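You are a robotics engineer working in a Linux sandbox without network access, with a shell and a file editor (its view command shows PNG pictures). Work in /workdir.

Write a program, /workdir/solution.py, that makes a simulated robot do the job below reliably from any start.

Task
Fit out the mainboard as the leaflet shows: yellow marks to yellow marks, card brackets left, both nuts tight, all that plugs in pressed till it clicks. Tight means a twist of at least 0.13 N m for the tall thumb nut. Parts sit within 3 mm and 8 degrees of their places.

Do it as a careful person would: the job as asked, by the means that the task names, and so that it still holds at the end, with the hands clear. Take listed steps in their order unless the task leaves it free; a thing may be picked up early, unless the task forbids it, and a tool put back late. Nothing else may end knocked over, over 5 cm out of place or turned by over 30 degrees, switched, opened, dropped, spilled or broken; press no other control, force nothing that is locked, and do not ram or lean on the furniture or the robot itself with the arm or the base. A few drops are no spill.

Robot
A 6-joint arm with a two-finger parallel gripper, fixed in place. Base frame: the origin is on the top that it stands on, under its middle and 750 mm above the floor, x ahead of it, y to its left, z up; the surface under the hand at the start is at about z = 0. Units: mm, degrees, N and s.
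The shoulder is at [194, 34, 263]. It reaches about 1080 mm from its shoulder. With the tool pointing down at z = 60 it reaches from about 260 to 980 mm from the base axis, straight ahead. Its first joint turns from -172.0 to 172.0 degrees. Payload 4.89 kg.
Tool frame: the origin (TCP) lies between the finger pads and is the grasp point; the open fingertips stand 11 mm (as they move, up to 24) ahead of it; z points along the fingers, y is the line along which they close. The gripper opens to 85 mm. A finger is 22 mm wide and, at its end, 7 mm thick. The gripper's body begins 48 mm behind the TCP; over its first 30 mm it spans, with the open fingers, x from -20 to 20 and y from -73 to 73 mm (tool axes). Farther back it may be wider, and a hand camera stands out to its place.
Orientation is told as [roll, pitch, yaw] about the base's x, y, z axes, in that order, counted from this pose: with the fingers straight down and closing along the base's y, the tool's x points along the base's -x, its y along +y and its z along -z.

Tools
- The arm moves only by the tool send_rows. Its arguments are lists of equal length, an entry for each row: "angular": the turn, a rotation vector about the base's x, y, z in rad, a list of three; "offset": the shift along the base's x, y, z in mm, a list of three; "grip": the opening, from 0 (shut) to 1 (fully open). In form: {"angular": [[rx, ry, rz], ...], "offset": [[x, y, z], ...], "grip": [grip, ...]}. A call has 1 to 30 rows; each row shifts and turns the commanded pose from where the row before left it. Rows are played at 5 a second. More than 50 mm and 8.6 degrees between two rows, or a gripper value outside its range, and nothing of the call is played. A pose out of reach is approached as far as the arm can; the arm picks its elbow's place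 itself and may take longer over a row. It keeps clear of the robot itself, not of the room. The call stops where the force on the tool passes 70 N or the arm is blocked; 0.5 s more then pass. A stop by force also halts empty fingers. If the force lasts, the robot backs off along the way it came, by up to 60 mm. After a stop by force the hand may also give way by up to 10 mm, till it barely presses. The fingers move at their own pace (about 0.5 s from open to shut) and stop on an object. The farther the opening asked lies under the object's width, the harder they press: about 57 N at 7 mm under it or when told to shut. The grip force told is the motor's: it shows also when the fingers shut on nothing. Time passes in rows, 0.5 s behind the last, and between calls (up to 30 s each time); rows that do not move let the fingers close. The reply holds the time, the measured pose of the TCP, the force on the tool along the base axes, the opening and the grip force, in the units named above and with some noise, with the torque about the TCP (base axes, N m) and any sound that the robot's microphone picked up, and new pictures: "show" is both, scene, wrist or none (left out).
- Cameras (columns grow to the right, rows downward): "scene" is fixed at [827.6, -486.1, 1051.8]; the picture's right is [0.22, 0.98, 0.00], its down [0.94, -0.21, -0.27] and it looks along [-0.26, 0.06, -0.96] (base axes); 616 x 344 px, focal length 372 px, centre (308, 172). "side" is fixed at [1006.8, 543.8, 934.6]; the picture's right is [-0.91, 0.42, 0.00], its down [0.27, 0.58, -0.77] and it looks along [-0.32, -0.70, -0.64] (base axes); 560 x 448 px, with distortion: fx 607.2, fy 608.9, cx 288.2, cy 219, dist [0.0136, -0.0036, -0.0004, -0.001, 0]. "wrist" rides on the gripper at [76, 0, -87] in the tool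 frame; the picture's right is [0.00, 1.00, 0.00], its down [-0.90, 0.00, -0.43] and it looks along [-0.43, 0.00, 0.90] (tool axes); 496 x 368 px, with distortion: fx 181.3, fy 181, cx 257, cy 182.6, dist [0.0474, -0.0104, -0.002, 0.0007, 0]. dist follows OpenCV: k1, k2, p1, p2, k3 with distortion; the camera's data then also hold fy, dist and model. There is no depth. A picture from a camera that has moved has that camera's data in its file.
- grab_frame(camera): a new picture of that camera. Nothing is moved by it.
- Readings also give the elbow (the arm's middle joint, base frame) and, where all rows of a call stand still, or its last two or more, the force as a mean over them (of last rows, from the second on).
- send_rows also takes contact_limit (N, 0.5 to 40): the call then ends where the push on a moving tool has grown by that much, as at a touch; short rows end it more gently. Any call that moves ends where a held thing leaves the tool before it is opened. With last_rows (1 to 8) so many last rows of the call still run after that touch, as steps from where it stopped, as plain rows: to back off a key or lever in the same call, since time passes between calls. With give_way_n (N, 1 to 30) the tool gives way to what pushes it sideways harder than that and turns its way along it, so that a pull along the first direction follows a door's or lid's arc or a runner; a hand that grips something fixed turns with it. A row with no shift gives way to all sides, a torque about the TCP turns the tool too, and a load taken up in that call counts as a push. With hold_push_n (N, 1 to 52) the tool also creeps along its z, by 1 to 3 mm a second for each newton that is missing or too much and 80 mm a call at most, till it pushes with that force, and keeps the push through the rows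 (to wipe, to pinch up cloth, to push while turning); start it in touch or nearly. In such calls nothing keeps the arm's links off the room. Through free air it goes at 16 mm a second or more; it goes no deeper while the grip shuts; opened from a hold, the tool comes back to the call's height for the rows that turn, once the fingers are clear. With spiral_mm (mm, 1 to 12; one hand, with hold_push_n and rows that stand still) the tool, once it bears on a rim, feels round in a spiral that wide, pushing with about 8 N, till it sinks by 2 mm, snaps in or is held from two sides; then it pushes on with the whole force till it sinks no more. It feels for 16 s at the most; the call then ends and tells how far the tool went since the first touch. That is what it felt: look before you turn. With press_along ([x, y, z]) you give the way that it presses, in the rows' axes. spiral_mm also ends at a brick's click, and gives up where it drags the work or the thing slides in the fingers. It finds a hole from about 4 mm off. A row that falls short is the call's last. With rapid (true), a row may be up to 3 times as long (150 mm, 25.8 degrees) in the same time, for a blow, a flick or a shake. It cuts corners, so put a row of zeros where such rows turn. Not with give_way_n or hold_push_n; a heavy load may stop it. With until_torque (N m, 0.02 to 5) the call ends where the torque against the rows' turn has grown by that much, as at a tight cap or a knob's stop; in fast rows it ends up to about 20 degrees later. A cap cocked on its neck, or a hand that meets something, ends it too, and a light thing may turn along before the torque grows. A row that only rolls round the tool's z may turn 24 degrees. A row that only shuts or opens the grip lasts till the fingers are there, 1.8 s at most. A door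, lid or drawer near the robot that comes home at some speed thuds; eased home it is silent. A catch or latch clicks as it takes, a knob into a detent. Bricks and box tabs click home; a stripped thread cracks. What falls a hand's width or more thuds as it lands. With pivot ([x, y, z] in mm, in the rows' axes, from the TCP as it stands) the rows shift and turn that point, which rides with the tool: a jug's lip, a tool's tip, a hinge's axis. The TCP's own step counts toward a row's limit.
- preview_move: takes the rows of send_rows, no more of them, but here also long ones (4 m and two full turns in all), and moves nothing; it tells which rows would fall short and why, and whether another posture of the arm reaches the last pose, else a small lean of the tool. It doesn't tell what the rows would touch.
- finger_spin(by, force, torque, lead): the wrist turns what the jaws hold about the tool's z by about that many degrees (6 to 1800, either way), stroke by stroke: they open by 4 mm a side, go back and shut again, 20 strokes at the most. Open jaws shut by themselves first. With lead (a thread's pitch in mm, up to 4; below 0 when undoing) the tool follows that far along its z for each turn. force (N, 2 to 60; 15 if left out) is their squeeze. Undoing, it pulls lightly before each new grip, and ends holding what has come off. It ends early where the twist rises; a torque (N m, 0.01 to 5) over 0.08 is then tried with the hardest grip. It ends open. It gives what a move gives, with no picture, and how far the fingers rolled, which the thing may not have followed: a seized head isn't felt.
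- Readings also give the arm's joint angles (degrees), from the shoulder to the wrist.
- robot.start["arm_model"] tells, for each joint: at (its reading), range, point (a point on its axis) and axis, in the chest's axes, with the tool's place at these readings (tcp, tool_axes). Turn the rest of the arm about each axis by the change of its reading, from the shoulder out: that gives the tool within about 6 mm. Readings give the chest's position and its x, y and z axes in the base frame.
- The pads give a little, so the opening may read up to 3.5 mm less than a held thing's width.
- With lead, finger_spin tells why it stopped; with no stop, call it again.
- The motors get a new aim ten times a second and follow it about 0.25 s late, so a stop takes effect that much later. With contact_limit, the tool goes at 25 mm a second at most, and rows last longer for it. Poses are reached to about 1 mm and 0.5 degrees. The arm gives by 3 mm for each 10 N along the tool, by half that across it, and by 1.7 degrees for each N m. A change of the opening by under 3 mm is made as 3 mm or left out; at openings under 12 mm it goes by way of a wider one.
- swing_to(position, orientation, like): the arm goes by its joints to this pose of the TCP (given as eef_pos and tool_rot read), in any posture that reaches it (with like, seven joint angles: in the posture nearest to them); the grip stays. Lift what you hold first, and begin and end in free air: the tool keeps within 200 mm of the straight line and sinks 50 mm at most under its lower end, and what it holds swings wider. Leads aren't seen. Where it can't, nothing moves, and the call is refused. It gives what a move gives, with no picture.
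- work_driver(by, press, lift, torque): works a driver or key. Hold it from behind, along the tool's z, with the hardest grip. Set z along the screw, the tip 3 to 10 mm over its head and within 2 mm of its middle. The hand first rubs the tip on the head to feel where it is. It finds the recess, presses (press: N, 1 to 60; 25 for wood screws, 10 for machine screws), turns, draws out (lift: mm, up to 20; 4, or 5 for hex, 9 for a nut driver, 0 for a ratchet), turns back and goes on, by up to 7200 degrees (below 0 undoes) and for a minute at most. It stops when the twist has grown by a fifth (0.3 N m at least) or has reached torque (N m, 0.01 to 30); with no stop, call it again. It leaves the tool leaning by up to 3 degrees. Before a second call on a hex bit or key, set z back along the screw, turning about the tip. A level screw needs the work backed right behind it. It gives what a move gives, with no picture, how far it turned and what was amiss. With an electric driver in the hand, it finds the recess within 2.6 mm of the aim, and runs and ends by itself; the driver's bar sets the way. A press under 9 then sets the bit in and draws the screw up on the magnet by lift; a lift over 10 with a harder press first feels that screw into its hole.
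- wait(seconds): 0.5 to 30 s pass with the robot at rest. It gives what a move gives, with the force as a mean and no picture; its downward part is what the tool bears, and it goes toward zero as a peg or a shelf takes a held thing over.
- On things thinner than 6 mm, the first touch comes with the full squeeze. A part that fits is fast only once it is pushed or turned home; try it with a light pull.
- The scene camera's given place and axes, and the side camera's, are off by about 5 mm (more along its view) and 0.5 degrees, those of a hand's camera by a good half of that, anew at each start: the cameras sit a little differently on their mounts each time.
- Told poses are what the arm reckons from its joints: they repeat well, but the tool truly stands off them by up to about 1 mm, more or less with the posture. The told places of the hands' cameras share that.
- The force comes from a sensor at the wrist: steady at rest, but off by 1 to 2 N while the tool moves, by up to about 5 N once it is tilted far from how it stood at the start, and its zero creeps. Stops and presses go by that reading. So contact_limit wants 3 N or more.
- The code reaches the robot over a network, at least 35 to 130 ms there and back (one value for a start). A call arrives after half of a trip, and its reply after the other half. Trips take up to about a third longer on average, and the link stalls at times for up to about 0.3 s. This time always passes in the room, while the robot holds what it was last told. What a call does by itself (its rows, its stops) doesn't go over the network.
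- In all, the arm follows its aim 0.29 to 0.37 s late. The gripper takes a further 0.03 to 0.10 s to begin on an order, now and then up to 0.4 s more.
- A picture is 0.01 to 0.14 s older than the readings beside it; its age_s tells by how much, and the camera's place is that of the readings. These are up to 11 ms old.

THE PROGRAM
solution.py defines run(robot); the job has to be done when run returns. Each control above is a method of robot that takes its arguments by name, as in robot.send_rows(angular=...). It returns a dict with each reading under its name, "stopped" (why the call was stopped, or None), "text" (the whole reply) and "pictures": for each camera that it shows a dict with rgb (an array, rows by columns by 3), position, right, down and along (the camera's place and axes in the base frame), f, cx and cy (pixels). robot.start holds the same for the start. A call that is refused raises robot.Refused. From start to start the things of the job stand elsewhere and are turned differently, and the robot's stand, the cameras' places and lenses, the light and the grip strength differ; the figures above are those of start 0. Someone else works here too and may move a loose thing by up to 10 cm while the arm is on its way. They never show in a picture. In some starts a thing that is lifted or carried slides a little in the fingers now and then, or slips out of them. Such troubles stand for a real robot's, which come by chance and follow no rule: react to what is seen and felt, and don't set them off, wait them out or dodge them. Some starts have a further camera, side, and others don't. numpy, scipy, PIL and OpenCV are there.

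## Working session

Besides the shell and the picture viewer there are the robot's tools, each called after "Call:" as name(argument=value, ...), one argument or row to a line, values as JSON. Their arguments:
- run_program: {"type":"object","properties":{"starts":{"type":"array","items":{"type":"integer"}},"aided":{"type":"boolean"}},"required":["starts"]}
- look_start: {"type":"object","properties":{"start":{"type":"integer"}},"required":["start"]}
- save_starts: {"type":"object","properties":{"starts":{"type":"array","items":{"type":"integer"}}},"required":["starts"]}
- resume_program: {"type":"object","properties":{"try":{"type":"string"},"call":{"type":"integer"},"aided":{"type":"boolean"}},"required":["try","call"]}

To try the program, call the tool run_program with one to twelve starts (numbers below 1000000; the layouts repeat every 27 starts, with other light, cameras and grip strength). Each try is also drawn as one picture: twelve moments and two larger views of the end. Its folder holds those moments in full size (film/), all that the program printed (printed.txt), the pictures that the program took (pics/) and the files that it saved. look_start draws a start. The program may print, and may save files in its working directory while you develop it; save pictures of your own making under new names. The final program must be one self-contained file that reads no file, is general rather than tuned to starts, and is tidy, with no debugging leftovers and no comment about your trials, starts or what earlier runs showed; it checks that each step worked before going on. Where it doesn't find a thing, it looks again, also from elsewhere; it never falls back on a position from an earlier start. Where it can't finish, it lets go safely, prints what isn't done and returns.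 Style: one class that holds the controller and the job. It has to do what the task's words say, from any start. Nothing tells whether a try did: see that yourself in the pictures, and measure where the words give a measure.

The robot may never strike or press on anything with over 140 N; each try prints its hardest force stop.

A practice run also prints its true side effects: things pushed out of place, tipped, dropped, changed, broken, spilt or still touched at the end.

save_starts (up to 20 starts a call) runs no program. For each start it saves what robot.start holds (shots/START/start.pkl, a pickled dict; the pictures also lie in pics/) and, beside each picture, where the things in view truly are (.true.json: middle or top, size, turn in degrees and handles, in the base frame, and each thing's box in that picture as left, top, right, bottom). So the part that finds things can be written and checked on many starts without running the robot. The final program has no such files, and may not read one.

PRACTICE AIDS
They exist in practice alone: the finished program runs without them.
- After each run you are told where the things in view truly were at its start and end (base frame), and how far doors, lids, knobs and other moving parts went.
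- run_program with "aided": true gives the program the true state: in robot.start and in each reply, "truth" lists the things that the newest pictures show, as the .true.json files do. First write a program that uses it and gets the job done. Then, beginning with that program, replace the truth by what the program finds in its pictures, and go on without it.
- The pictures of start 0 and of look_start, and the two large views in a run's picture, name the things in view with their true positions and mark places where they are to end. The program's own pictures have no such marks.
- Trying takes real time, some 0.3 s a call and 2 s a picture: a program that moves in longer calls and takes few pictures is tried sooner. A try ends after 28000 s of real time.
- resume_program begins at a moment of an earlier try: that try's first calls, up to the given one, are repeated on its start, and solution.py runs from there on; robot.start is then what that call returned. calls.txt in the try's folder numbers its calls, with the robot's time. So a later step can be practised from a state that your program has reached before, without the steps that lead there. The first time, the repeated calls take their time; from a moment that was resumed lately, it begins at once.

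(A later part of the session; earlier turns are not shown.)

```bash
cd /workdir && ls && wc -l src/* solution.py && cat build.sh
```

```text
__pycache__
ba.py
ba1.py
build.sh
cal.pkl
cal6.pkl
d6.py
dev.py
dr.py
ed.py
fake.py
fuzz.py
hook.py
lg.py
m1.py
m2.py
m3.py
m4.py
m5.py
m6.py
m7.py
m8.py
mkdrops.py
off.py
pfit.py
phys.py
pics
rect.py
rend.py
runs
sf.py
sheet.py
shots
solution.py
src
src_013
src_014
start0
sumr.py
sv.py
t1.py
t10.py
t11.py
t12.py
t13.py
t14.py
t15.py
t16.py
t17.py
t18.py
t19.py
t2.py
t20.py
t21.py
t22.py
t23.py
t24.py
t25.py
t3.py
t4.py
t5.py
t6.py
t7.py
t8.py
t9.py
tmp
up.py
v
x1.py
x2.py
x3.py
x4.py
xlib.py
   397 src/a_geometry.py
   235 src/b_models.py
   398 src/c_finding.py
   134 src/d_grips.py
   168 src/e_motion.py
   293 src/f_seeing.py
   467 src/g_handling.py
  2092 solution.py
  4184 total
#!/bin/bash
# build.sh            -> clean solution.py ; build.sh file.py -> solution.py with that dev script appended
cd /workdir; cat src/*.py > solution.py
if [ -n "$1" ]; then printf '\n\nexec(compile(open("/workdir/hook.py").read(),"hook.py","exec"))\n' >> solution.py; cat $1 >> solution.py; fi
python -m py_compile solution.py
```

```bash
cd /workdir && cat src/a_geometry.py
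```

```text
"""Fits out a mainboard as its leaflet shows.

Every part is a small model made of boxes and rods. The hand camera is calibrated on the board,
parts are found by fitting their edges to its pictures, and each one is looked at again in the
fingers before it is lowered into its seat by feel. Units are mm, degrees and N.
"""
from collections import namedtuple
from contextlib import suppress
from functools import lru_cache
from itertools import compress, count as counting, islice, product
from types import SimpleNamespace as Record

import cv2
import numpy as np
from scipy import ndimage, optimize
from scipy.spatial import cKDTree
from scipy.spatial.transform import Rotation

# ---------------------------------------------------------------- poses (4 x 4 matrices)

UP = np.array([0.0, 0.0, 1.0])


def shift(x=0.0, y=0.0, z=0.0):
    pose = np.eye(4)
    pose[:3, 3] = x, y, z
    return pose


def turn(axis, degrees):
    pose = np.eye(4)
    pose[:3, :3] = Rotation.from_euler(axis, degrees, degrees=True).as_matrix()
    return pose


def place(x, y, z, yaw=0.0):
    return shift(x, y, z) @ turn("z", yaw)


def inverse(pose):
    return np.linalg.inv(pose)


def carry(pose, points):
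    return np.asarray(points, float) @ pose[:3, :3].T + pose[:3, 3]


def centre(thing):
    return carry(thing.pose, thing.model.middle)


def nudged(pose, step, about=None):
    """The pose shifted by step[:3] and turned by step[3:] (degrees) about a point."""
    about = pose[:3, 3] if about is None else about
    rotation = Rotation.from_rotvec(step[3:6], degrees=True).as_matrix()
    moved = np.eye(4)
    moved[:3, :3] = rotation @ pose[:3, :3]
    moved[:3, 3] = rotation @ (pose[:3, 3] - about) + about + step[:3]
    return moved


def difference(start, end):
    """The step that nudges one pose into another."""
    rotation = Rotation.from_matrix(end[:3, :3] @ start[:3, :3].T)
    return np.r_[end[:3, 3] - start[:3, 3], rotation.as_rotvec(degrees=True)]


def length(vectors):
    return np.linalg.norm(vectors, axis=-1)


def unit(vectors):
    return vectors / np.maximum(length(vectors), 1e-9)[..., None]


def heading(vector):
    return float(np.degrees(np.arctan2(vector[1], vector[0])))


def wrap(degrees, period=360.0):
    return (degrees + period / 2) % period - period / 2


def lean(pose):
    """How far a pose's z axis stands off the vertical."""
    return float(np.degrees(np.arccos(np.clip(pose[2, 2], -1, 1))))


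# ---------------------------------------------------------------- shapes

Solid = namedtuple("Solid", "round middle half bore tint edges")


def box(width, depth, low, high, x=0.0, y=0.0, bore=None, tint=None, edges="all"):
    """A block, or with a bore (width, depth) a rim. edges: which of them show in pictures."""
    return Solid(False, np.array([x, y, (low + high) / 2]),
                 np.array([width, depth, high - low]) / 2,
                 None if bore is None else np.array(bore) / 2, tint, edges)


def rod(diameter, low, high, x=0.0, y=0.0, bore=None, tint=None, edges="all"):
    """An upright cylinder, or with a bore a tube."""
    bore = None if bore is None else (bore, bore)
    return box(diameter, diameter, low, high, x, y, bore, tint, edges)._replace(round=True)


def distance(solids, points):
    """Signed distance from points to the nearest of the solids."""
    least = np.full(points.shape[:-1], np.inf)
    for solid in solids:
        local = np.abs(points - solid.middle)
        if solid.round:
            radius = np.hypot(local[..., 0], local[..., 1])
            out = np.stack([radius - solid.half[0], local[..., 2] - solid.half[2]], -1)
        else:
            out = local - solid.half
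        gap = length(np.maximum(out, 0)) + np.minimum(out.max(-1), 0)
        if solid.bore is not None:
            inside = solid.bore[0] - radius if solid.round else (solid.bore - local[..., :2]).min(-1)
            gap = np.maximum(gap, inside)
        least = np.minimum(least, gap)
    return least


def parting(first, second, pose):
    """The gap between two models, the second at a pose in the first one's axes."""
    return min(distance(first.solids, carry(pose, second.skin)).min(),
               distance(second.solids, carry(inverse(pose), first.skin)).min())


def crossing(is_round, half, starts, rays):
    """Where rays enter and leave a box or an upright cylinder that lies about the origin."""
    rays = np.where(np.abs(rays) < 1e-9, 1e-9, rays)
    first, second = (-half - starts) / rays, (half - starts) / rays
    enter, leave = np.minimum(first, second).max(-1), np.maximum(first, second).min(-1)
    if is_round:
        a = (rays[:, :2] ** 2).sum(-1)
        b = (rays[:, :2] * starts[:, :2]).sum(-1)
        c = (starts[:, :2] ** 2).sum(-1) - half[0] ** 2
        root = np.sqrt(np.maximum(b * b - a * c, 0))
        enter, leave = np.maximum(enter, (-b - root) / a), np.minimum(leave, (-b + root) / a)
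    return enter, leave


def hidden(solids, points, eye):
    """Which points the solids hide from the eye."""
    covered = np.zeros(len(points), bool)
    rays = eye - points
    ends = np.vstack([points, eye])
    middles, halves = np.array([(solid.middle, solid.half) for solid in solids]).swapaxes(0, 1)
    between = ((middles + halves > ends.min(0)) & (middles - halves < ends.max(0))).all(1)
    for solid in compress(solids, between):
        starts = points - solid.middle
        enter, leave = crossing(solid.round, np.maximum(solid.half - 0.06, 0.01), starts, rays)
        enter, leave = np.maximum(enter, 0), np.minimum(leave, 1)
        hit = leave > enter
        if solid.bore is not None and hit.any():
            free_from, free_to = crossing(solid.round, np.r_[solid.bore + 0.06, 1e4], starts, rays)
            hit &= (free_from > enter) | (free_to < leave)
        covered |= hit
    return covered


def skin(solid, spacing):
    """Points all over a solid's faces."""
    axes = [np.linspace(-1, 1, max(int(2 * half / spacing + 1.5), 2)) for half in solid.half]
    grid = np.stack(np.meshgrid(*axes), -1).reshape(-1, 3)
    grid = grid[np.abs(grid).max(1) > 0.999]
    if solid.round:
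        grid[:, :2] = unit(grid[:, :2]) * np.abs(grid[:, :2]).max(1, keepdims=True)
    points = grid * solid.half + solid.middle
    return points[distance([solid], points) < 0.05]


def stroke(start, end):
    """Points along a straight edge, as rows of point, direction and the length each stands for."""
    start, end = np.asarray(start, float), np.asarray(end, float)
    size = length(end - start)
    if size < 2.4:
        return np.zeros((0, 7))
    count = int(np.clip(size / 1.3, 2, 22))
    margin = min(0.8 / size, 0.2)
    along = margin + (1 - 2 * margin) * (np.arange(count) + 0.5) / count
    rest = np.r_[(end - start) / size, min(size / count, 2.5)]
    return np.c_[start + np.outer(along, end - start), np.tile(rest, (count, 1))]


def outline(is_round, middle, half, z):
    if is_round:
        count = int(np.clip(half[0] * 4.8, 12, 48))
        angle = np.arange(count) * 2 * np.pi / count
        cos, sin, zero = np.cos(angle), np.sin(angle), np.zeros(count)
        share = min(2 * np.pi * half[0] / count, 2.5)
        return np.c_[middle[0] + half[0] * cos, middle[1] + half[0] * sin, zero + z,
                     -sin, cos, zero, zero + share]
    return polygon([(middle[0] + i * half[0], middle[1] + j * half[1])
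                    for i, j in ((1, 1), (-1, 1), (-1, -1), (1, -1))], z)


def polygon(corners, z):
    return np.vstack([stroke((*a, z), (*b, z)) for a, b in zip(corners, corners[1:] + corners[:1])])


def shape(solids, marks=()):
    """A model: its solids, its fixed edges, its corners and its middle."""
    edges, corners = list(marks), []
    for solid in solids:
        low, high = solid.middle[2] - solid.half[2], solid.middle[2] + solid.half[2]
        if solid.round:
            foot = outline(True, solid.middle, solid.half, 0)[:, :2]
        else:
            foot = solid.middle[:2] + solid.half[:2] * np.array([(1, 1), (-1, 1), (-1, -1), (1, -1)])
        corners += [(*point, z) for point in foot for z in (low, high)]
        for z in {"all": (high, low), "top": (high,), "none": ()}[solid.edges]:
            edges += [outline(solid.round, solid.middle, half, z)
                      for half in (solid.half, solid.bore) if half is not None]
        if solid.edges == "all" and not solid.round:
            edges += [stroke((*point, low), (*point, high)) for point in foot]
    corners = np.array(corners)
    middle = (corners.min(0) + corners.max(0)) / 2
    radius = length(corners - middle).max()
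    return Record(solids=solids, edges=np.vstack(edges + [np.zeros((0, 7))]), corners=corners,
                  middle=middle, half=corners.max(0) - middle, radius=radius,
                  skin=np.vstack([skin(solid, 2 + radius / 10) for solid in solids]))


def edges_from(model, eye):
    """The model's edges, with the flanks of its rods as they show from the eye."""
    edges = [model.edges]
    for solid in model.solids:
        toward = (eye - solid.middle)[:2]
        if solid.round and solid.edges == "all" and length(toward) > solid.half[0] + 1:
            spread = np.arccos(solid.half[0] / length(toward))
            for angle in np.arctan2(toward[1], toward[0]) + np.array([spread, -spread]):
                foot = solid.middle + solid.half[0] * np.array([np.cos(angle), np.sin(angle), 0])
                edges.append(stroke(foot - solid.half * UP, foot + solid.half * UP))
    return np.vstack(edges)


# ---------------------------------------------------------------- pictures


def make_view(picture, gain=1.0):
    pose = shift(*picture["position"])
    axes = np.transpose([picture["right"], picture["down"], picture["along"]])
    pose[:3, :3] = Rotation.from_matrix(axes).as_matrix()
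    return Record(pose=pose, focal=np.array([picture["f"], picture.get("fy", picture["f"])]),
                  centre=np.array([picture["cx"], picture["cy"]]) - 0.5,
                  distortion=np.array(picture.get("dist", np.zeros(5)), float),
                  image=(picture["rgb"] * gain).astype(np.float32), blockers=[], cache={}, stress=0.0)


def project(view, points):
    """Pixel (column, row) of each point; far outside the picture if it can't be seen."""
    local = (np.asarray(points, float) - view.pose[:3, 3]) @ view.pose[:3, :3]
    depth = np.maximum(local[..., 2], 1e-3)
    x, y = np.clip(local[..., 0] / depth, -2, 2), np.clip(local[..., 1] / depth, -2, 2)
    k1, k2, p1, p2, k3 = view.distortion
    r2 = x * x + y * y
    gain = 1 + r2 * (k1 + r2 * (k2 + r2 * k3))
    flat = np.stack([x * gain + 2 * p1 * x * y + p2 * (r2 + 2 * x * x),
                     y * gain + p1 * (r2 + 2 * y * y) + 2 * p2 * x * y], -1)
    return np.where((r2 < 4)[..., None], flat * view.focal + view.centre, -1e4)


def sight(view, pixels):
    """The direction in which each pixel looks."""
    matrix = np.diag([*view.focal, 1.0])
    matrix[:2, 2] = view.centre
    flat = cv2.undistortPoints(np.asarray(pixels, float).reshape(-1, 1, 2), matrix, view.distortion)
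    return unit(np.c_[flat[:, 0], np.ones(len(flat))] @ view.pose[:3, :3].T)


def on_level(view, pixels, z):
    rays = sight(view, pixels)
    return view.pose[:3, 3] + rays * (z - view.pose[2, 3]) / rays[:, 2:]


def sample(image, pixels, smoothly=cv2.INTER_LINEAR):
    """The image's values at any array of pixels."""
    flat = pixels.reshape(-1, 2).astype(np.float32)
    padded = np.zeros((max(1, -(-len(flat) // 1024)) * 1024, 2), np.float32)
    padded[:len(flat)] = flat
    values = cv2.remap(image, padded.reshape(-1, 1024, 2), None, smoothly,
                       borderMode=cv2.BORDER_REPLICATE)
    values = values.reshape((-1,) + image.shape[2:])[:len(flat)]
    return values.reshape(pixels.shape[:-1] + image.shape[2:])


def framed(view, pixels, margin=3):
    rows, columns = view.image.shape[:2]
    return ((pixels > margin) & (pixels < (columns - 1 - margin, rows - 1 - margin))).all(-1)


def in_sight(view, points, others=()):
    """Which points lie in the picture with neither the hand nor other things before them."""
    seen = framed(view, project(view, points))
    eye = view.pose[:3, 3]
    for thing in [*view.blockers, *others]:
        if seen.any():
            back = inverse(thing.pose)
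            seen[seen] = ~hidden(thing.model.solids, carry(back, points[seen]), carry(back, eye))
    return seen


def in_the_way(views, things, point, radius):
    """The things that may stand between a view and what lies within a radius of a point."""
    if not things:
        return []
    lines = np.vstack([np.linspace(point, view.pose[:3, 3], 20) for view in views])
    return [thing for thing in things if
            (np.abs(carry(inverse(thing.pose), lines) - thing.model.middle)
             < thing.model.half + radius + 8).all(1).any()]


def visible_edges(view, model, pose, others=()):
    eye = carry(inverse(pose), view.pose[:3, 3])
    edges = edges_from(model, eye)
    edges = edges[~hidden(model.solids, edges[:, :3], eye)]
    return edges[in_sight(view, carry(pose, edges[:, :3]), others)]


def drawn(view, edges, pose):
    """Edge points in the room and in the picture, their normals there and their share of it."""
    points = carry(pose, edges[:, :3])
    pixels = project(view, points)
    along = (project(view, points + 0.1 * edges[:, 3:6] @ pose[:3, :3].T) - pixels) / 0.1
    normals = unit(along)[:, ::-1] * (1, -1)
    shares = np.minimum(length(along) * edges[:, 6], 3.0)
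    cells = np.unique(np.floor(pixels / 2) @ (1, 4096), return_inverse=True)[1]
    shares /= np.maximum(np.bincount(cells, shares) / 3, 1)[cells]
    return points, pixels, normals, shares * (1 - view.stress * normals[:, 0] ** 2)


def pixel_rates(view, points):
    """How each point's pixel moves with a shift of the point: points x 2 x 3."""
    pixels = project(view, points)
    return np.stack([project(view, points + 0.1 * axis) - pixels for axis in np.eye(3)], -1) / 0.1


def steps_across(view, pixels, normals, reach):
    """The colour steps met on a short line across each edge point: their offsets and strengths."""
    offsets = np.arange(-reach - 1.5, reach + 1.6, 0.5)
    line = pixels[:, None] + offsets[:, None] * normals[:, None]
    along = (normals[:, ::-1] * (1, -1))[:, None]
    colours = sum(sample(view.image, line + k * along, cv2.INTER_CUBIC) for k in (-0.8, 0, 0.8)) / 3
    slope = length(colours[:, 2:] - colours[:, :-2])
    before, here, after = slope[:, :-2], slope[:, 1:-1], slope[:, 2:]
    peak = (here >= before) & (here > after)
    fine = 0.25 * (after - before) / np.maximum(2 * here - before - after, 1e-6)
    strongest = ndimage.maximum_filter1d(here, 11, axis=1)
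    strength = here ** 2 / (here ** 2 + 7.0 ** 2 + (0.3 * strongest) ** 2)
    return offsets[2:-2] + np.where(peak, fine, 0), np.where(peak, strength, 0)


def fit_edges(views, model, pose, doubt, reach=(4.0, 2.0), others=(), prior=None):
    """Moves a pose till the model's edges lie on the pictures' edges.

    doubt: how far the pose may be off the prior, as three shifts and three turns along the
    room's axes, or as a matrix whose columns are such steps. The score tells which part of
    the edges was found.
    """
    doubt = np.asarray(doubt, float)
    doubt = np.diag(doubt) if doubt.ndim == 1 else doubt
    centring = shift(*model.middle)
    others = in_the_way(views, others, carry(pose, model.middle), model.radius)
    pose = pose @ centring
    prior = pose if prior is None else prior @ centring
    for span in reach:
        rates, offsets, strengths, shares = [], [], [], []
        for view in views:
            placed = pose @ inverse(centring)
            points, pixels, normals, share = drawn(
                view, visible_edges(view, model, placed, others), placed)
            push = np.einsum("ni,nij->nj", normals, pixel_rates(view, points))
            rates.append(np.c_[push, np.radians(np.cross(points - pose[:3, 3], push))])
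            offset, strength = steps_across(view, pixels, normals, span + 1)
            offsets.append(offset), strengths.append(strength), shares.append(share)
        rates, offsets, strengths, shares = map(np.concatenate, (rates, offsets, strengths, shares))
        if len(shares) < 8:
            return Record(pose=pose @ inverse(centring), score=0.0, seen=0.0, spread=doubt)
        back = difference(pose, prior)
        step = back - doubt @ np.linalg.lstsq(doubt, back, rcond=1e-6)[0]
        basis = rates @ doubt
        for width in np.geomspace(span * 0.6, max(span * 0.2, 0.45), 7):
            moved = (rates @ step)[:, None]
            votes = strengths * np.exp(-0.5 * ((offsets - moved) / width) ** 2)
            total = votes.sum(1)
            aims = (votes * offsets).sum(1) / np.maximum(total, 1e-9)
            weights = shares * total / (total + 0.25) / (12 * width ** 2)
            normal = basis.T @ (basis * weights[:, None]) + np.eye(doubt.shape[1])
            step = back + doubt @ np.linalg.solve(normal, basis.T @ (weights * (aims - rates @ back)))
        pose = nudged(pose, step)
    misses = offsets - (rates @ step)[:, None]
    found = (strengths * np.exp(-0.5 * (misses / 0.7) ** 2)).max(1)
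    return Record(pose=pose @ inverse(centring), score=float(found @ shares / shares.sum()),
                  seen=float(shares.sum()), spread=doubt @ np.linalg.cholesky(inverse(normal)))
```

```bash
cd /workdir && cat src/b_models.py
```

```text
# ---------------------------------------------------------------- the things
# The mat's origin lies on its top, under the middle of the board's usual place, and its axes are
# the leaflet's: x to the right, y up the page. The board has the same axes, with its origin on
# its green card. A part's origin is the middle of its underside; it is mounted without a turn.

MAT_THICKNESS = 6.0
CARD_LEVEL = 16.7
HOLDER_LEVEL = 8.0
PAIR = (1, -1)

MAT = shape([box(920, 400, -MAT_THICKNESS, 0, y=-40, tint="mat", edges="top")])
LEAFLET_SPACE = shape([box(580, 120, 0, 305, y=60)])
LEAFLET_FOOT = shift(0, 185, -MAT_THICKNESS) @ turn("x", -24)

SOCKET_Y = 56.0
STUD_YS = (4.0, 108.0)
STICK_XS = (-58.0, -84.0, 58.0, 84.0)
BOARD = shape(
    [box(269.5, 269.5, -CARD_LEVEL, -7.7, edges="top"),
     box(243.8, 243.8, -1.6, 0, tint="green", edges="top"),
     box(43.5, 43.5, 0, 2.2, y=SOCKET_Y),
     box(34.2, 34.2, 2.2, 2.9, y=SOCKET_Y, tint="yellow", edges="top"),
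     box(36.2, 36.2, 0, 4, 62, -58, bore=(32.6, 32.6)),
     rod(24.8, 0, 4.3, 32, -104, bore=20.9),
     rod(21, 0, 2, 32, -104, edges="none"),
     box(18.2, 10.9, 0, 10.5, 106, -58),
     box(14.3, 11.3, 0, 6.4, 72, -104),
     box(19.3, 11.3, 0, 6.4, 104, -104),
     box(17.4, 99.4, 0, 21.3, -112.8, 50, tint="white"),
     box(9.8, 54.8, 0, 13, 111.9, 57.4, tint="white")]
    + [box(size - 0.1, 7.8, 0, 7.2, size / 2 - 88.1, y, tint="white")
       for size, y in ((95.5, -42), (45.5, -81), (31.5, -109))]
    + [box(7.7, 139.2, 0, 6, x, 48) for x in STICK_XS]
    + [box(7.5, 3.7, 0, 8.7, x, 119.5, tint="yellow") for x in STICK_XS]
    + [box(*size, 0, 5.1, i * x, SOCKET_Y + j * y, edges="none") for i in PAIR for j in PAIR
       for *size, x, y in ((9.6, 2.6, 16.8, 20.3), (2.6, 9.6, 20.3, 16.8))]
    + [rod(4.9, 0, 26, y=y) for y in STUD_YS]
    + [rod(5.4, 0, 7.1, 40 * side, y, edges="top") for side in PAIR for y in (98, 106, 114)],
    [polygon([(-36.8, 14.2), (-23, 14.2), (-36.8, 28)], 0.1), outline(False, (62, -58), (9, 9), 0.1)]
    + [outline(True, (116 * i, 116 * j), (2.95,), 1.3) for i in PAIR for j in PAIR])


def holder(x, y, width, depth, *fittings):
    slab = box(width, depth, 0, HOLDER_LEVEL, x, y, tint="pink")
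    return shape([slab] + [fitting._replace(tint="pink") for fitting in fittings])


HOLDERS = [
    holder(-300, 50, 180, 180, box(116, 30, 8, 15.7, -297.2, 105), box(66, 30, 8, 15.7, -322.2, 50),
           box(52, 30, 8, 15.7, -329.2, -5)),
    holder(-270, -115, 170, 80, box(23, 72, 8, 18, -270, -115), box(24, 24, 8, 18, -329, -115),
           rod(12, 8, 18, -208, -115)),
    holder(300, 45, 160, 160, *(box(18, 148, 8, 15.5, 243 + 38 * k, 45) for k in range(4))),
    holder(270, -90, 130, 40, *(box(size, 16.5, 8, 15, x, -90)
                                for size, x in ((20, 225), (25, 270), (24, 315)))),
    holder(220, -180, 160, 40, *(rod(3.5, 8, 16, 160 + 40 * k, -180) for k in range(4)))]
SLABS = shape([model.solids[0] for model in HOLDERS])
BENCH = shape([box(980, 430, -10, -MAT_THICKNESS, y=-25, tint="wood"), BOARD.solids[1]._replace(
    middle=UP)] + MAT.solids + SLABS.solids)


def blade_marks():
    corners = np.array([(10.5, 3.4, 0), (25.2, 5.8, 0), (25.2, -5.8, 0), (10.5, -3.4, 0)])
    return [polygon([tuple(p[:2]) for p in carry(turn("z", k * 360 / 7), corners)], 19)
            for k in range(7)]


def kind(name, model, ways, pinches, reach, seats, mouth, inside, homes=(), **traits):
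    """What there is to know of a part.

    ways: in how many turns it fits (0: in any). pinches: where the fingers may take it, as the axis
    that they close along (None: any level one), the width there and the middle. reach: how high
    above its underside the fingertips stay. seats: its places on the board. mouth: how far above
    such a place it would stand on the rim. inside: under what height it has gone in. homes: where
    on the mat it is kept.

    Traits. clicks: it has to be pressed home. stiff: that may take more than the fingers can hold.
    flips: either side may be up. bladed: it can't stand up by itself. proud: it is too flat to be
    held all the way in, and is let go about that far above its seat. gap: the room that the fingers
    need beside it. play: how far off its turn may be judged.
    """
    traits = dict(clicks=True, stiff=False, flips=False, bladed=False, proud=0.0, gap=0.8,
                  play=0.0) | traits
    dense = np.vstack([skin(solid, 0.7 + model.radius / 70) for solid in model.solids])
    return Record(name=name, model=model, ways=ways, pinches=pinches, reach=reach, mouth=mouth,
                  inside=inside, dense=dense, seats=[shift(*seat) for seat in seats],
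                  homes=[place(*home) for home in homes], **traits)


def card(name, blade, right, thickness, tint, slot_y, home_y):
    left, middle = -33.05 - blade / 2, 3.85 - thickness / 2
    model = shape([box(blade, 1.6, 0, 8, tint="yellow"),
                   box(right - left, thickness, 8, 63.1, (left + right) / 2, middle, tint=tint),
                   box(right - left - 1.4, 1.6, 63.1, 64, (left + right - 1.4) / 2),
                   box(1, 18, 8, 75.9, left - 0.7, -4)])
    pinches = [("y", thickness, x, middle, 50) for x in (0, right / 2, left / 2)]
    pinches += [("z", 64, x, 0, 32) for x in (0, blade / 2 - 12, 12 - blade / 2)]
    pinches += [("z", 56, x, 0, 36) for x in (blade / 2 + 14, -blade / 2 - 14)]
    return kind(name, model, 1, pinches, reach=40, seats=[(blade / 2 - 84.9, slot_y, 1)], mouth=6.3,
                inside=4, homes=[(blade / 2 - 341.7, home_y, 8, 0)], bladed=True, stiff=True)


PROCESSOR = kind(
    "processor",
    shape([box(37.5, 37.5, 0, 1.6), box(35.3, 35.3, 1.6, 4.2, tint="metal"),
           box(6, 6, 4.2, 4.25, -13.6, -13.6, tint="yellow", edges="none")],
          [stroke((-17.4, -2.6, 4.3), (-2.6, -17.4, 4.3))]),
    ways=1, pinches=[("x", 37.5, 0, 0, 1), ("y", 37.5, 0, 0, 1)], reach=-1.5,
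    seats=[(0, SOCKET_Y, 2.9)], mouth=2.2, inside=4, homes=[(-329, -115, 18, 90)],
    clicks=False, proud=1.3, gap=-0.1)
SPACER = kind(
    "spacer", shape([rod(14, 0, 13, bore=5.7, tint="white")]),
    ways=0, pinches=[(None, 14, 0, 0, 6.5)], reach=3,
    seats=[(0, y, 0) for y in STUD_YS], mouth=26.5, inside=1.5,
    homes=[(x, -180, 8, 0) for x in (160, 200)], clicks=False, flips=True)
FRAME = kind(
    "socket frame", shape([box(56.4, 56.4, 0, 6.5, bore=(44.4, 44.4), tint="red")]),
    ways=4, pinches=[("x", 56.4, 0, 0, 3), ("y", 56.4, 0, 0, 3)], reach=1.5,
    seats=[(0, SOCKET_Y, 0)], mouth=7.1, inside=1.4, homes=[(-270, -115, 18, 0)],
    clicks=False, flips=True)
SINK = kind(
    "heat sink",
    shape([box(56, 56, 9.6, 32, tint="metal"), box(20, 124, 6, 8.8, tint="metal"),
           box(34, 34, 0, 6, edges="none")],
          [outline(True, (0, 52 * side), (3.5,), 8.9) for side in PAIR]),
    ways=2, pinches=[("x", 56, 0, 0, 21)], reach=15,
    seats=[(0, SOCKET_Y, 7.1)], mouth=13.5, inside=1.5, homes=[(-90, -185, 0, 90)], clicks=False)
NUT = kind(
    "thumb nut", shape([rod(13, 0, 25.4, tint="metal"), rod(21.8, 25.4, 41, tint="metal")]),
    ways=0, pinches=[(None, 21.8, 0, 0, 33)], reach=26,
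    seats=[(0, y, 16) for y in STUD_YS], mouth=10.5, inside=8,
    homes=[(x, -180, 8, 0) for x in (240, 280)], clicks=False)
FAN = kind(
    "fan",
    shape([box(60, 60, 5.8, 20, tint="dark"), rod(21, 20, 20.05, tint="white", edges="none")]
          + [box(2, 44, 0, 5.8, 29.2 * side) for side in PAIR],
          [outline(True, (0, 0), (27.8,), 20.1)] + blade_marks()),
    ways=2, pinches=[("x", 60, 0, 0, 13), ("y", 60, 0, 0, 13)], reach=7,
    seats=[(0, SOCKET_Y, 33.3)], mouth=5.8, inside=3.8, homes=[(50, -185, 0, 0)], stiff=True)
STICK = kind(
    "memory stick",
    shape([box(1.4, 133, 0, 7, edges="none"), box(6.8, 113, 7, 35.5, y=-10, tint="blue"),
           box(6.8, 20, 7, 35.5, y=56.5, tint="yellow")]),
    ways=1, pinches=[("x", 6.8, 0, y, 22) for y in (0, 30, -30, 52, -52)]
    + [("z", 35.5, 0, y, 17.75) for y in (0, 25, -25, 50, -50)], reach=20,
    seats=[(x, 48, 1) for x in STICK_XS], mouth=6, inside=3.5,
    homes=[(243 + 38 * k, 45, 8, 0) for k in range(4)], bladed=True, stiff=True)
CELL = kind(
    "coin cell", shape([rod(20, 0, 3.2, tint="metal")]),
    ways=0, pinches=[(None, 20, 0, 0, 1.6)], reach=-1.2,
    seats=[(32, -104, 2)], mouth=3.5, inside=5.5, homes=[(-208, -115, 18, 0)], proud=4.2, gap=-0.1)
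COOLER = kind(
    "chipset cooler",
    shape([box(30, 30, 0, 16, tint="copper")],
          [outline(False, (6.49 * i, 6.49 * j), (2.08, 2.08), 16.1)
           for i in range(-2, 3) for j in range(-2, 3)]),
    ways=4, pinches=[("x", 30, 0, 0, 8), ("y", 30, 0, 0, 8)], reach=6,
    seats=[(62, -58, 0)], mouth=4, inside=2.8, stiff=True)
BOOT_STICK = kind(
    "boot stick", shape([box(12, 4.5, 0, 12), box(18, 9, 12, 44, tint="orange")]),
    ways=2, pinches=[("y", 9, 0, 0, 30), ("x", 18, 0, 0, 30)], reach=24,
    seats=[(106, -58, 1)], mouth=8.5, inside=4, homes=[(315, -90, 8, 0)], bladed=True)
SWITCH = kind(
    "power switch",
    shape([box(13, 4.8, 0, 7, tint="dark"), box(16, 14, 7, 20, tint="green"), rod(9, 20, 21.6)]),
    ways=2, pinches=[("y", 14, 0, 0, 13.5), ("x", 16, 0, 0, 13.5)], reach=9,
    seats=[(104, -104, 0.5)], mouth=5.5, inside=2.5, homes=[(270, -90, 8, 0)])
BEEPER = kind(
    "beeper", shape([box(8, 4.8, 0, 7.3, tint="dark"), rod(15, 7.3, 20.7, tint="dark")]),
    ways=2, pinches=[(None, 15, 0, 0, 14)], reach=9,
    seats=[(72, -104, 0.5)], mouth=5.5, inside=2.5, homes=[(225, -90, 8, 0)], play=10.0)
GRAPHICS_CARD = card("graphics card", 89, 71.95, 14.7, "dark", -42, 105)
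SOUND_CARD = card("sound card", 39, 71.95, 8.7, "red", -81, 50)
NETWORK_CARD = card("network card", 25, 38.95, 8.7, "teal", -109, -5)
LEAFLET_ORDER = [PROCESSOR, SPACER, FRAME, SINK, NUT, FAN, STICK, CELL, COOLER, BOOT_STICK, SWITCH,
                 BEEPER, GRAPHICS_CARD, SOUND_CARD, NETWORK_CARD]


# ---------------------------------------------------------------- the robot

FULL_OPENING = 85.0
CAMERA_SPOT = np.array([76.0, 0.0, -86.0])
UPPER_ARM, FOREARM, ARM_OFFSET, WRIST_LINK, HAND_LENGTH = 425.0, 392.0, 134.0, 100.0, 242.0


def aimed(yaw, tilt=0.0):
    """The tool pointing down, its camera looking toward yaw, the fingers swung that way by tilt."""
    return turn("z", yaw) @ turn("y", 180 - tilt)


def fingertip(opening):
    """How far the fingertips stand ahead of the TCP."""
    return np.sqrt(57.0 ** 2 - (opening / 2 - 6.5) ** 2) - 32.8


@lru_cache
def hand(opening):
    """The gripper's shape in the tool's axes, with points on its skin."""
    tip, half = fingertip(opening), opening / 2
    wide = max(half + 30, 62)
    pads = [box(22, 7, tip - 38, tip, y=side * (half + 3.5)) for side in PAIR]
    backs = [box(15, 6, tip - 40, tip - 7, y=side * (half + 10)) for side in PAIR]
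    body = [box(39, 2 * wide, -100, -56), rod(76, -200, -100), box(24, 36, -125, -82, -44)]
    for side in PAIR:
        inner = min(half + 3, 20)
        body += [box(39, wide - inner, -56, tip - 54, y=side * (wide + inner) / 2),
                 box(30, 30, tip - 54, tip - 38, y=side * (half + 15))]
    model = shape(pads + backs + body)
    body += [box(34, 50, -122, -80, 83), box(39, 40, -56, -44)]
    model.skin = np.vstack([skin(solid, spacing) for solids, spacing in ((pads, 3.5), (backs, 7), (body, 16))
                            for solid in solids])
    return model


def posture(base, tool):
    """The first and last joints' angles, points along the arm, and what it has to spare."""
    forward = tool[:3, 2]
    wrist = tool[:3, 3] - HAND_LENGTH * forward - base
    swing = heading(wrist) - np.degrees(np.arcsin(min(ARM_OFFSET / length(wrist[:2]), 1)))
    outward, sideways = turn("z", swing)[:3, :2].T
    link = unit(np.cross(forward, sideways))
    inner = wrist - WRIST_LINK * link
    end = inner - ARM_OFFSET * sideways
    span = length(end)
    bend = np.clip((UPPER_ARM ** 2 + span ** 2 - FOREARM ** 2) / (2 * UPPER_ARM * span), -1, 1)
    rise = np.arctan2(end[2], end @ outward) + np.arccos(bend)
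    elbow = UPPER_ARM * (np.cos(rise) * outward + np.sin(rise) * UP)
    joints = [wrist + 70 * forward, wrist - 20 * forward, wrist, inner, end - 20 * sideways, end, elbow]
    spine = np.vstack([np.linspace(a, b, int(length(b - a) / 40) + 2)
                       for a, b in zip(joints, joints[1:])])
    roll = np.degrees(np.arctan2(link @ tool[:3, 1], -link @ tool[:3, 0]))
    spare = min(UPPER_ARM + FOREARM - span, span - 240, 175 - abs(roll), length(wrist[:2]) - 210)
    return Record(swing=swing, roll=roll, spine=spine + base, spare=spare)
```

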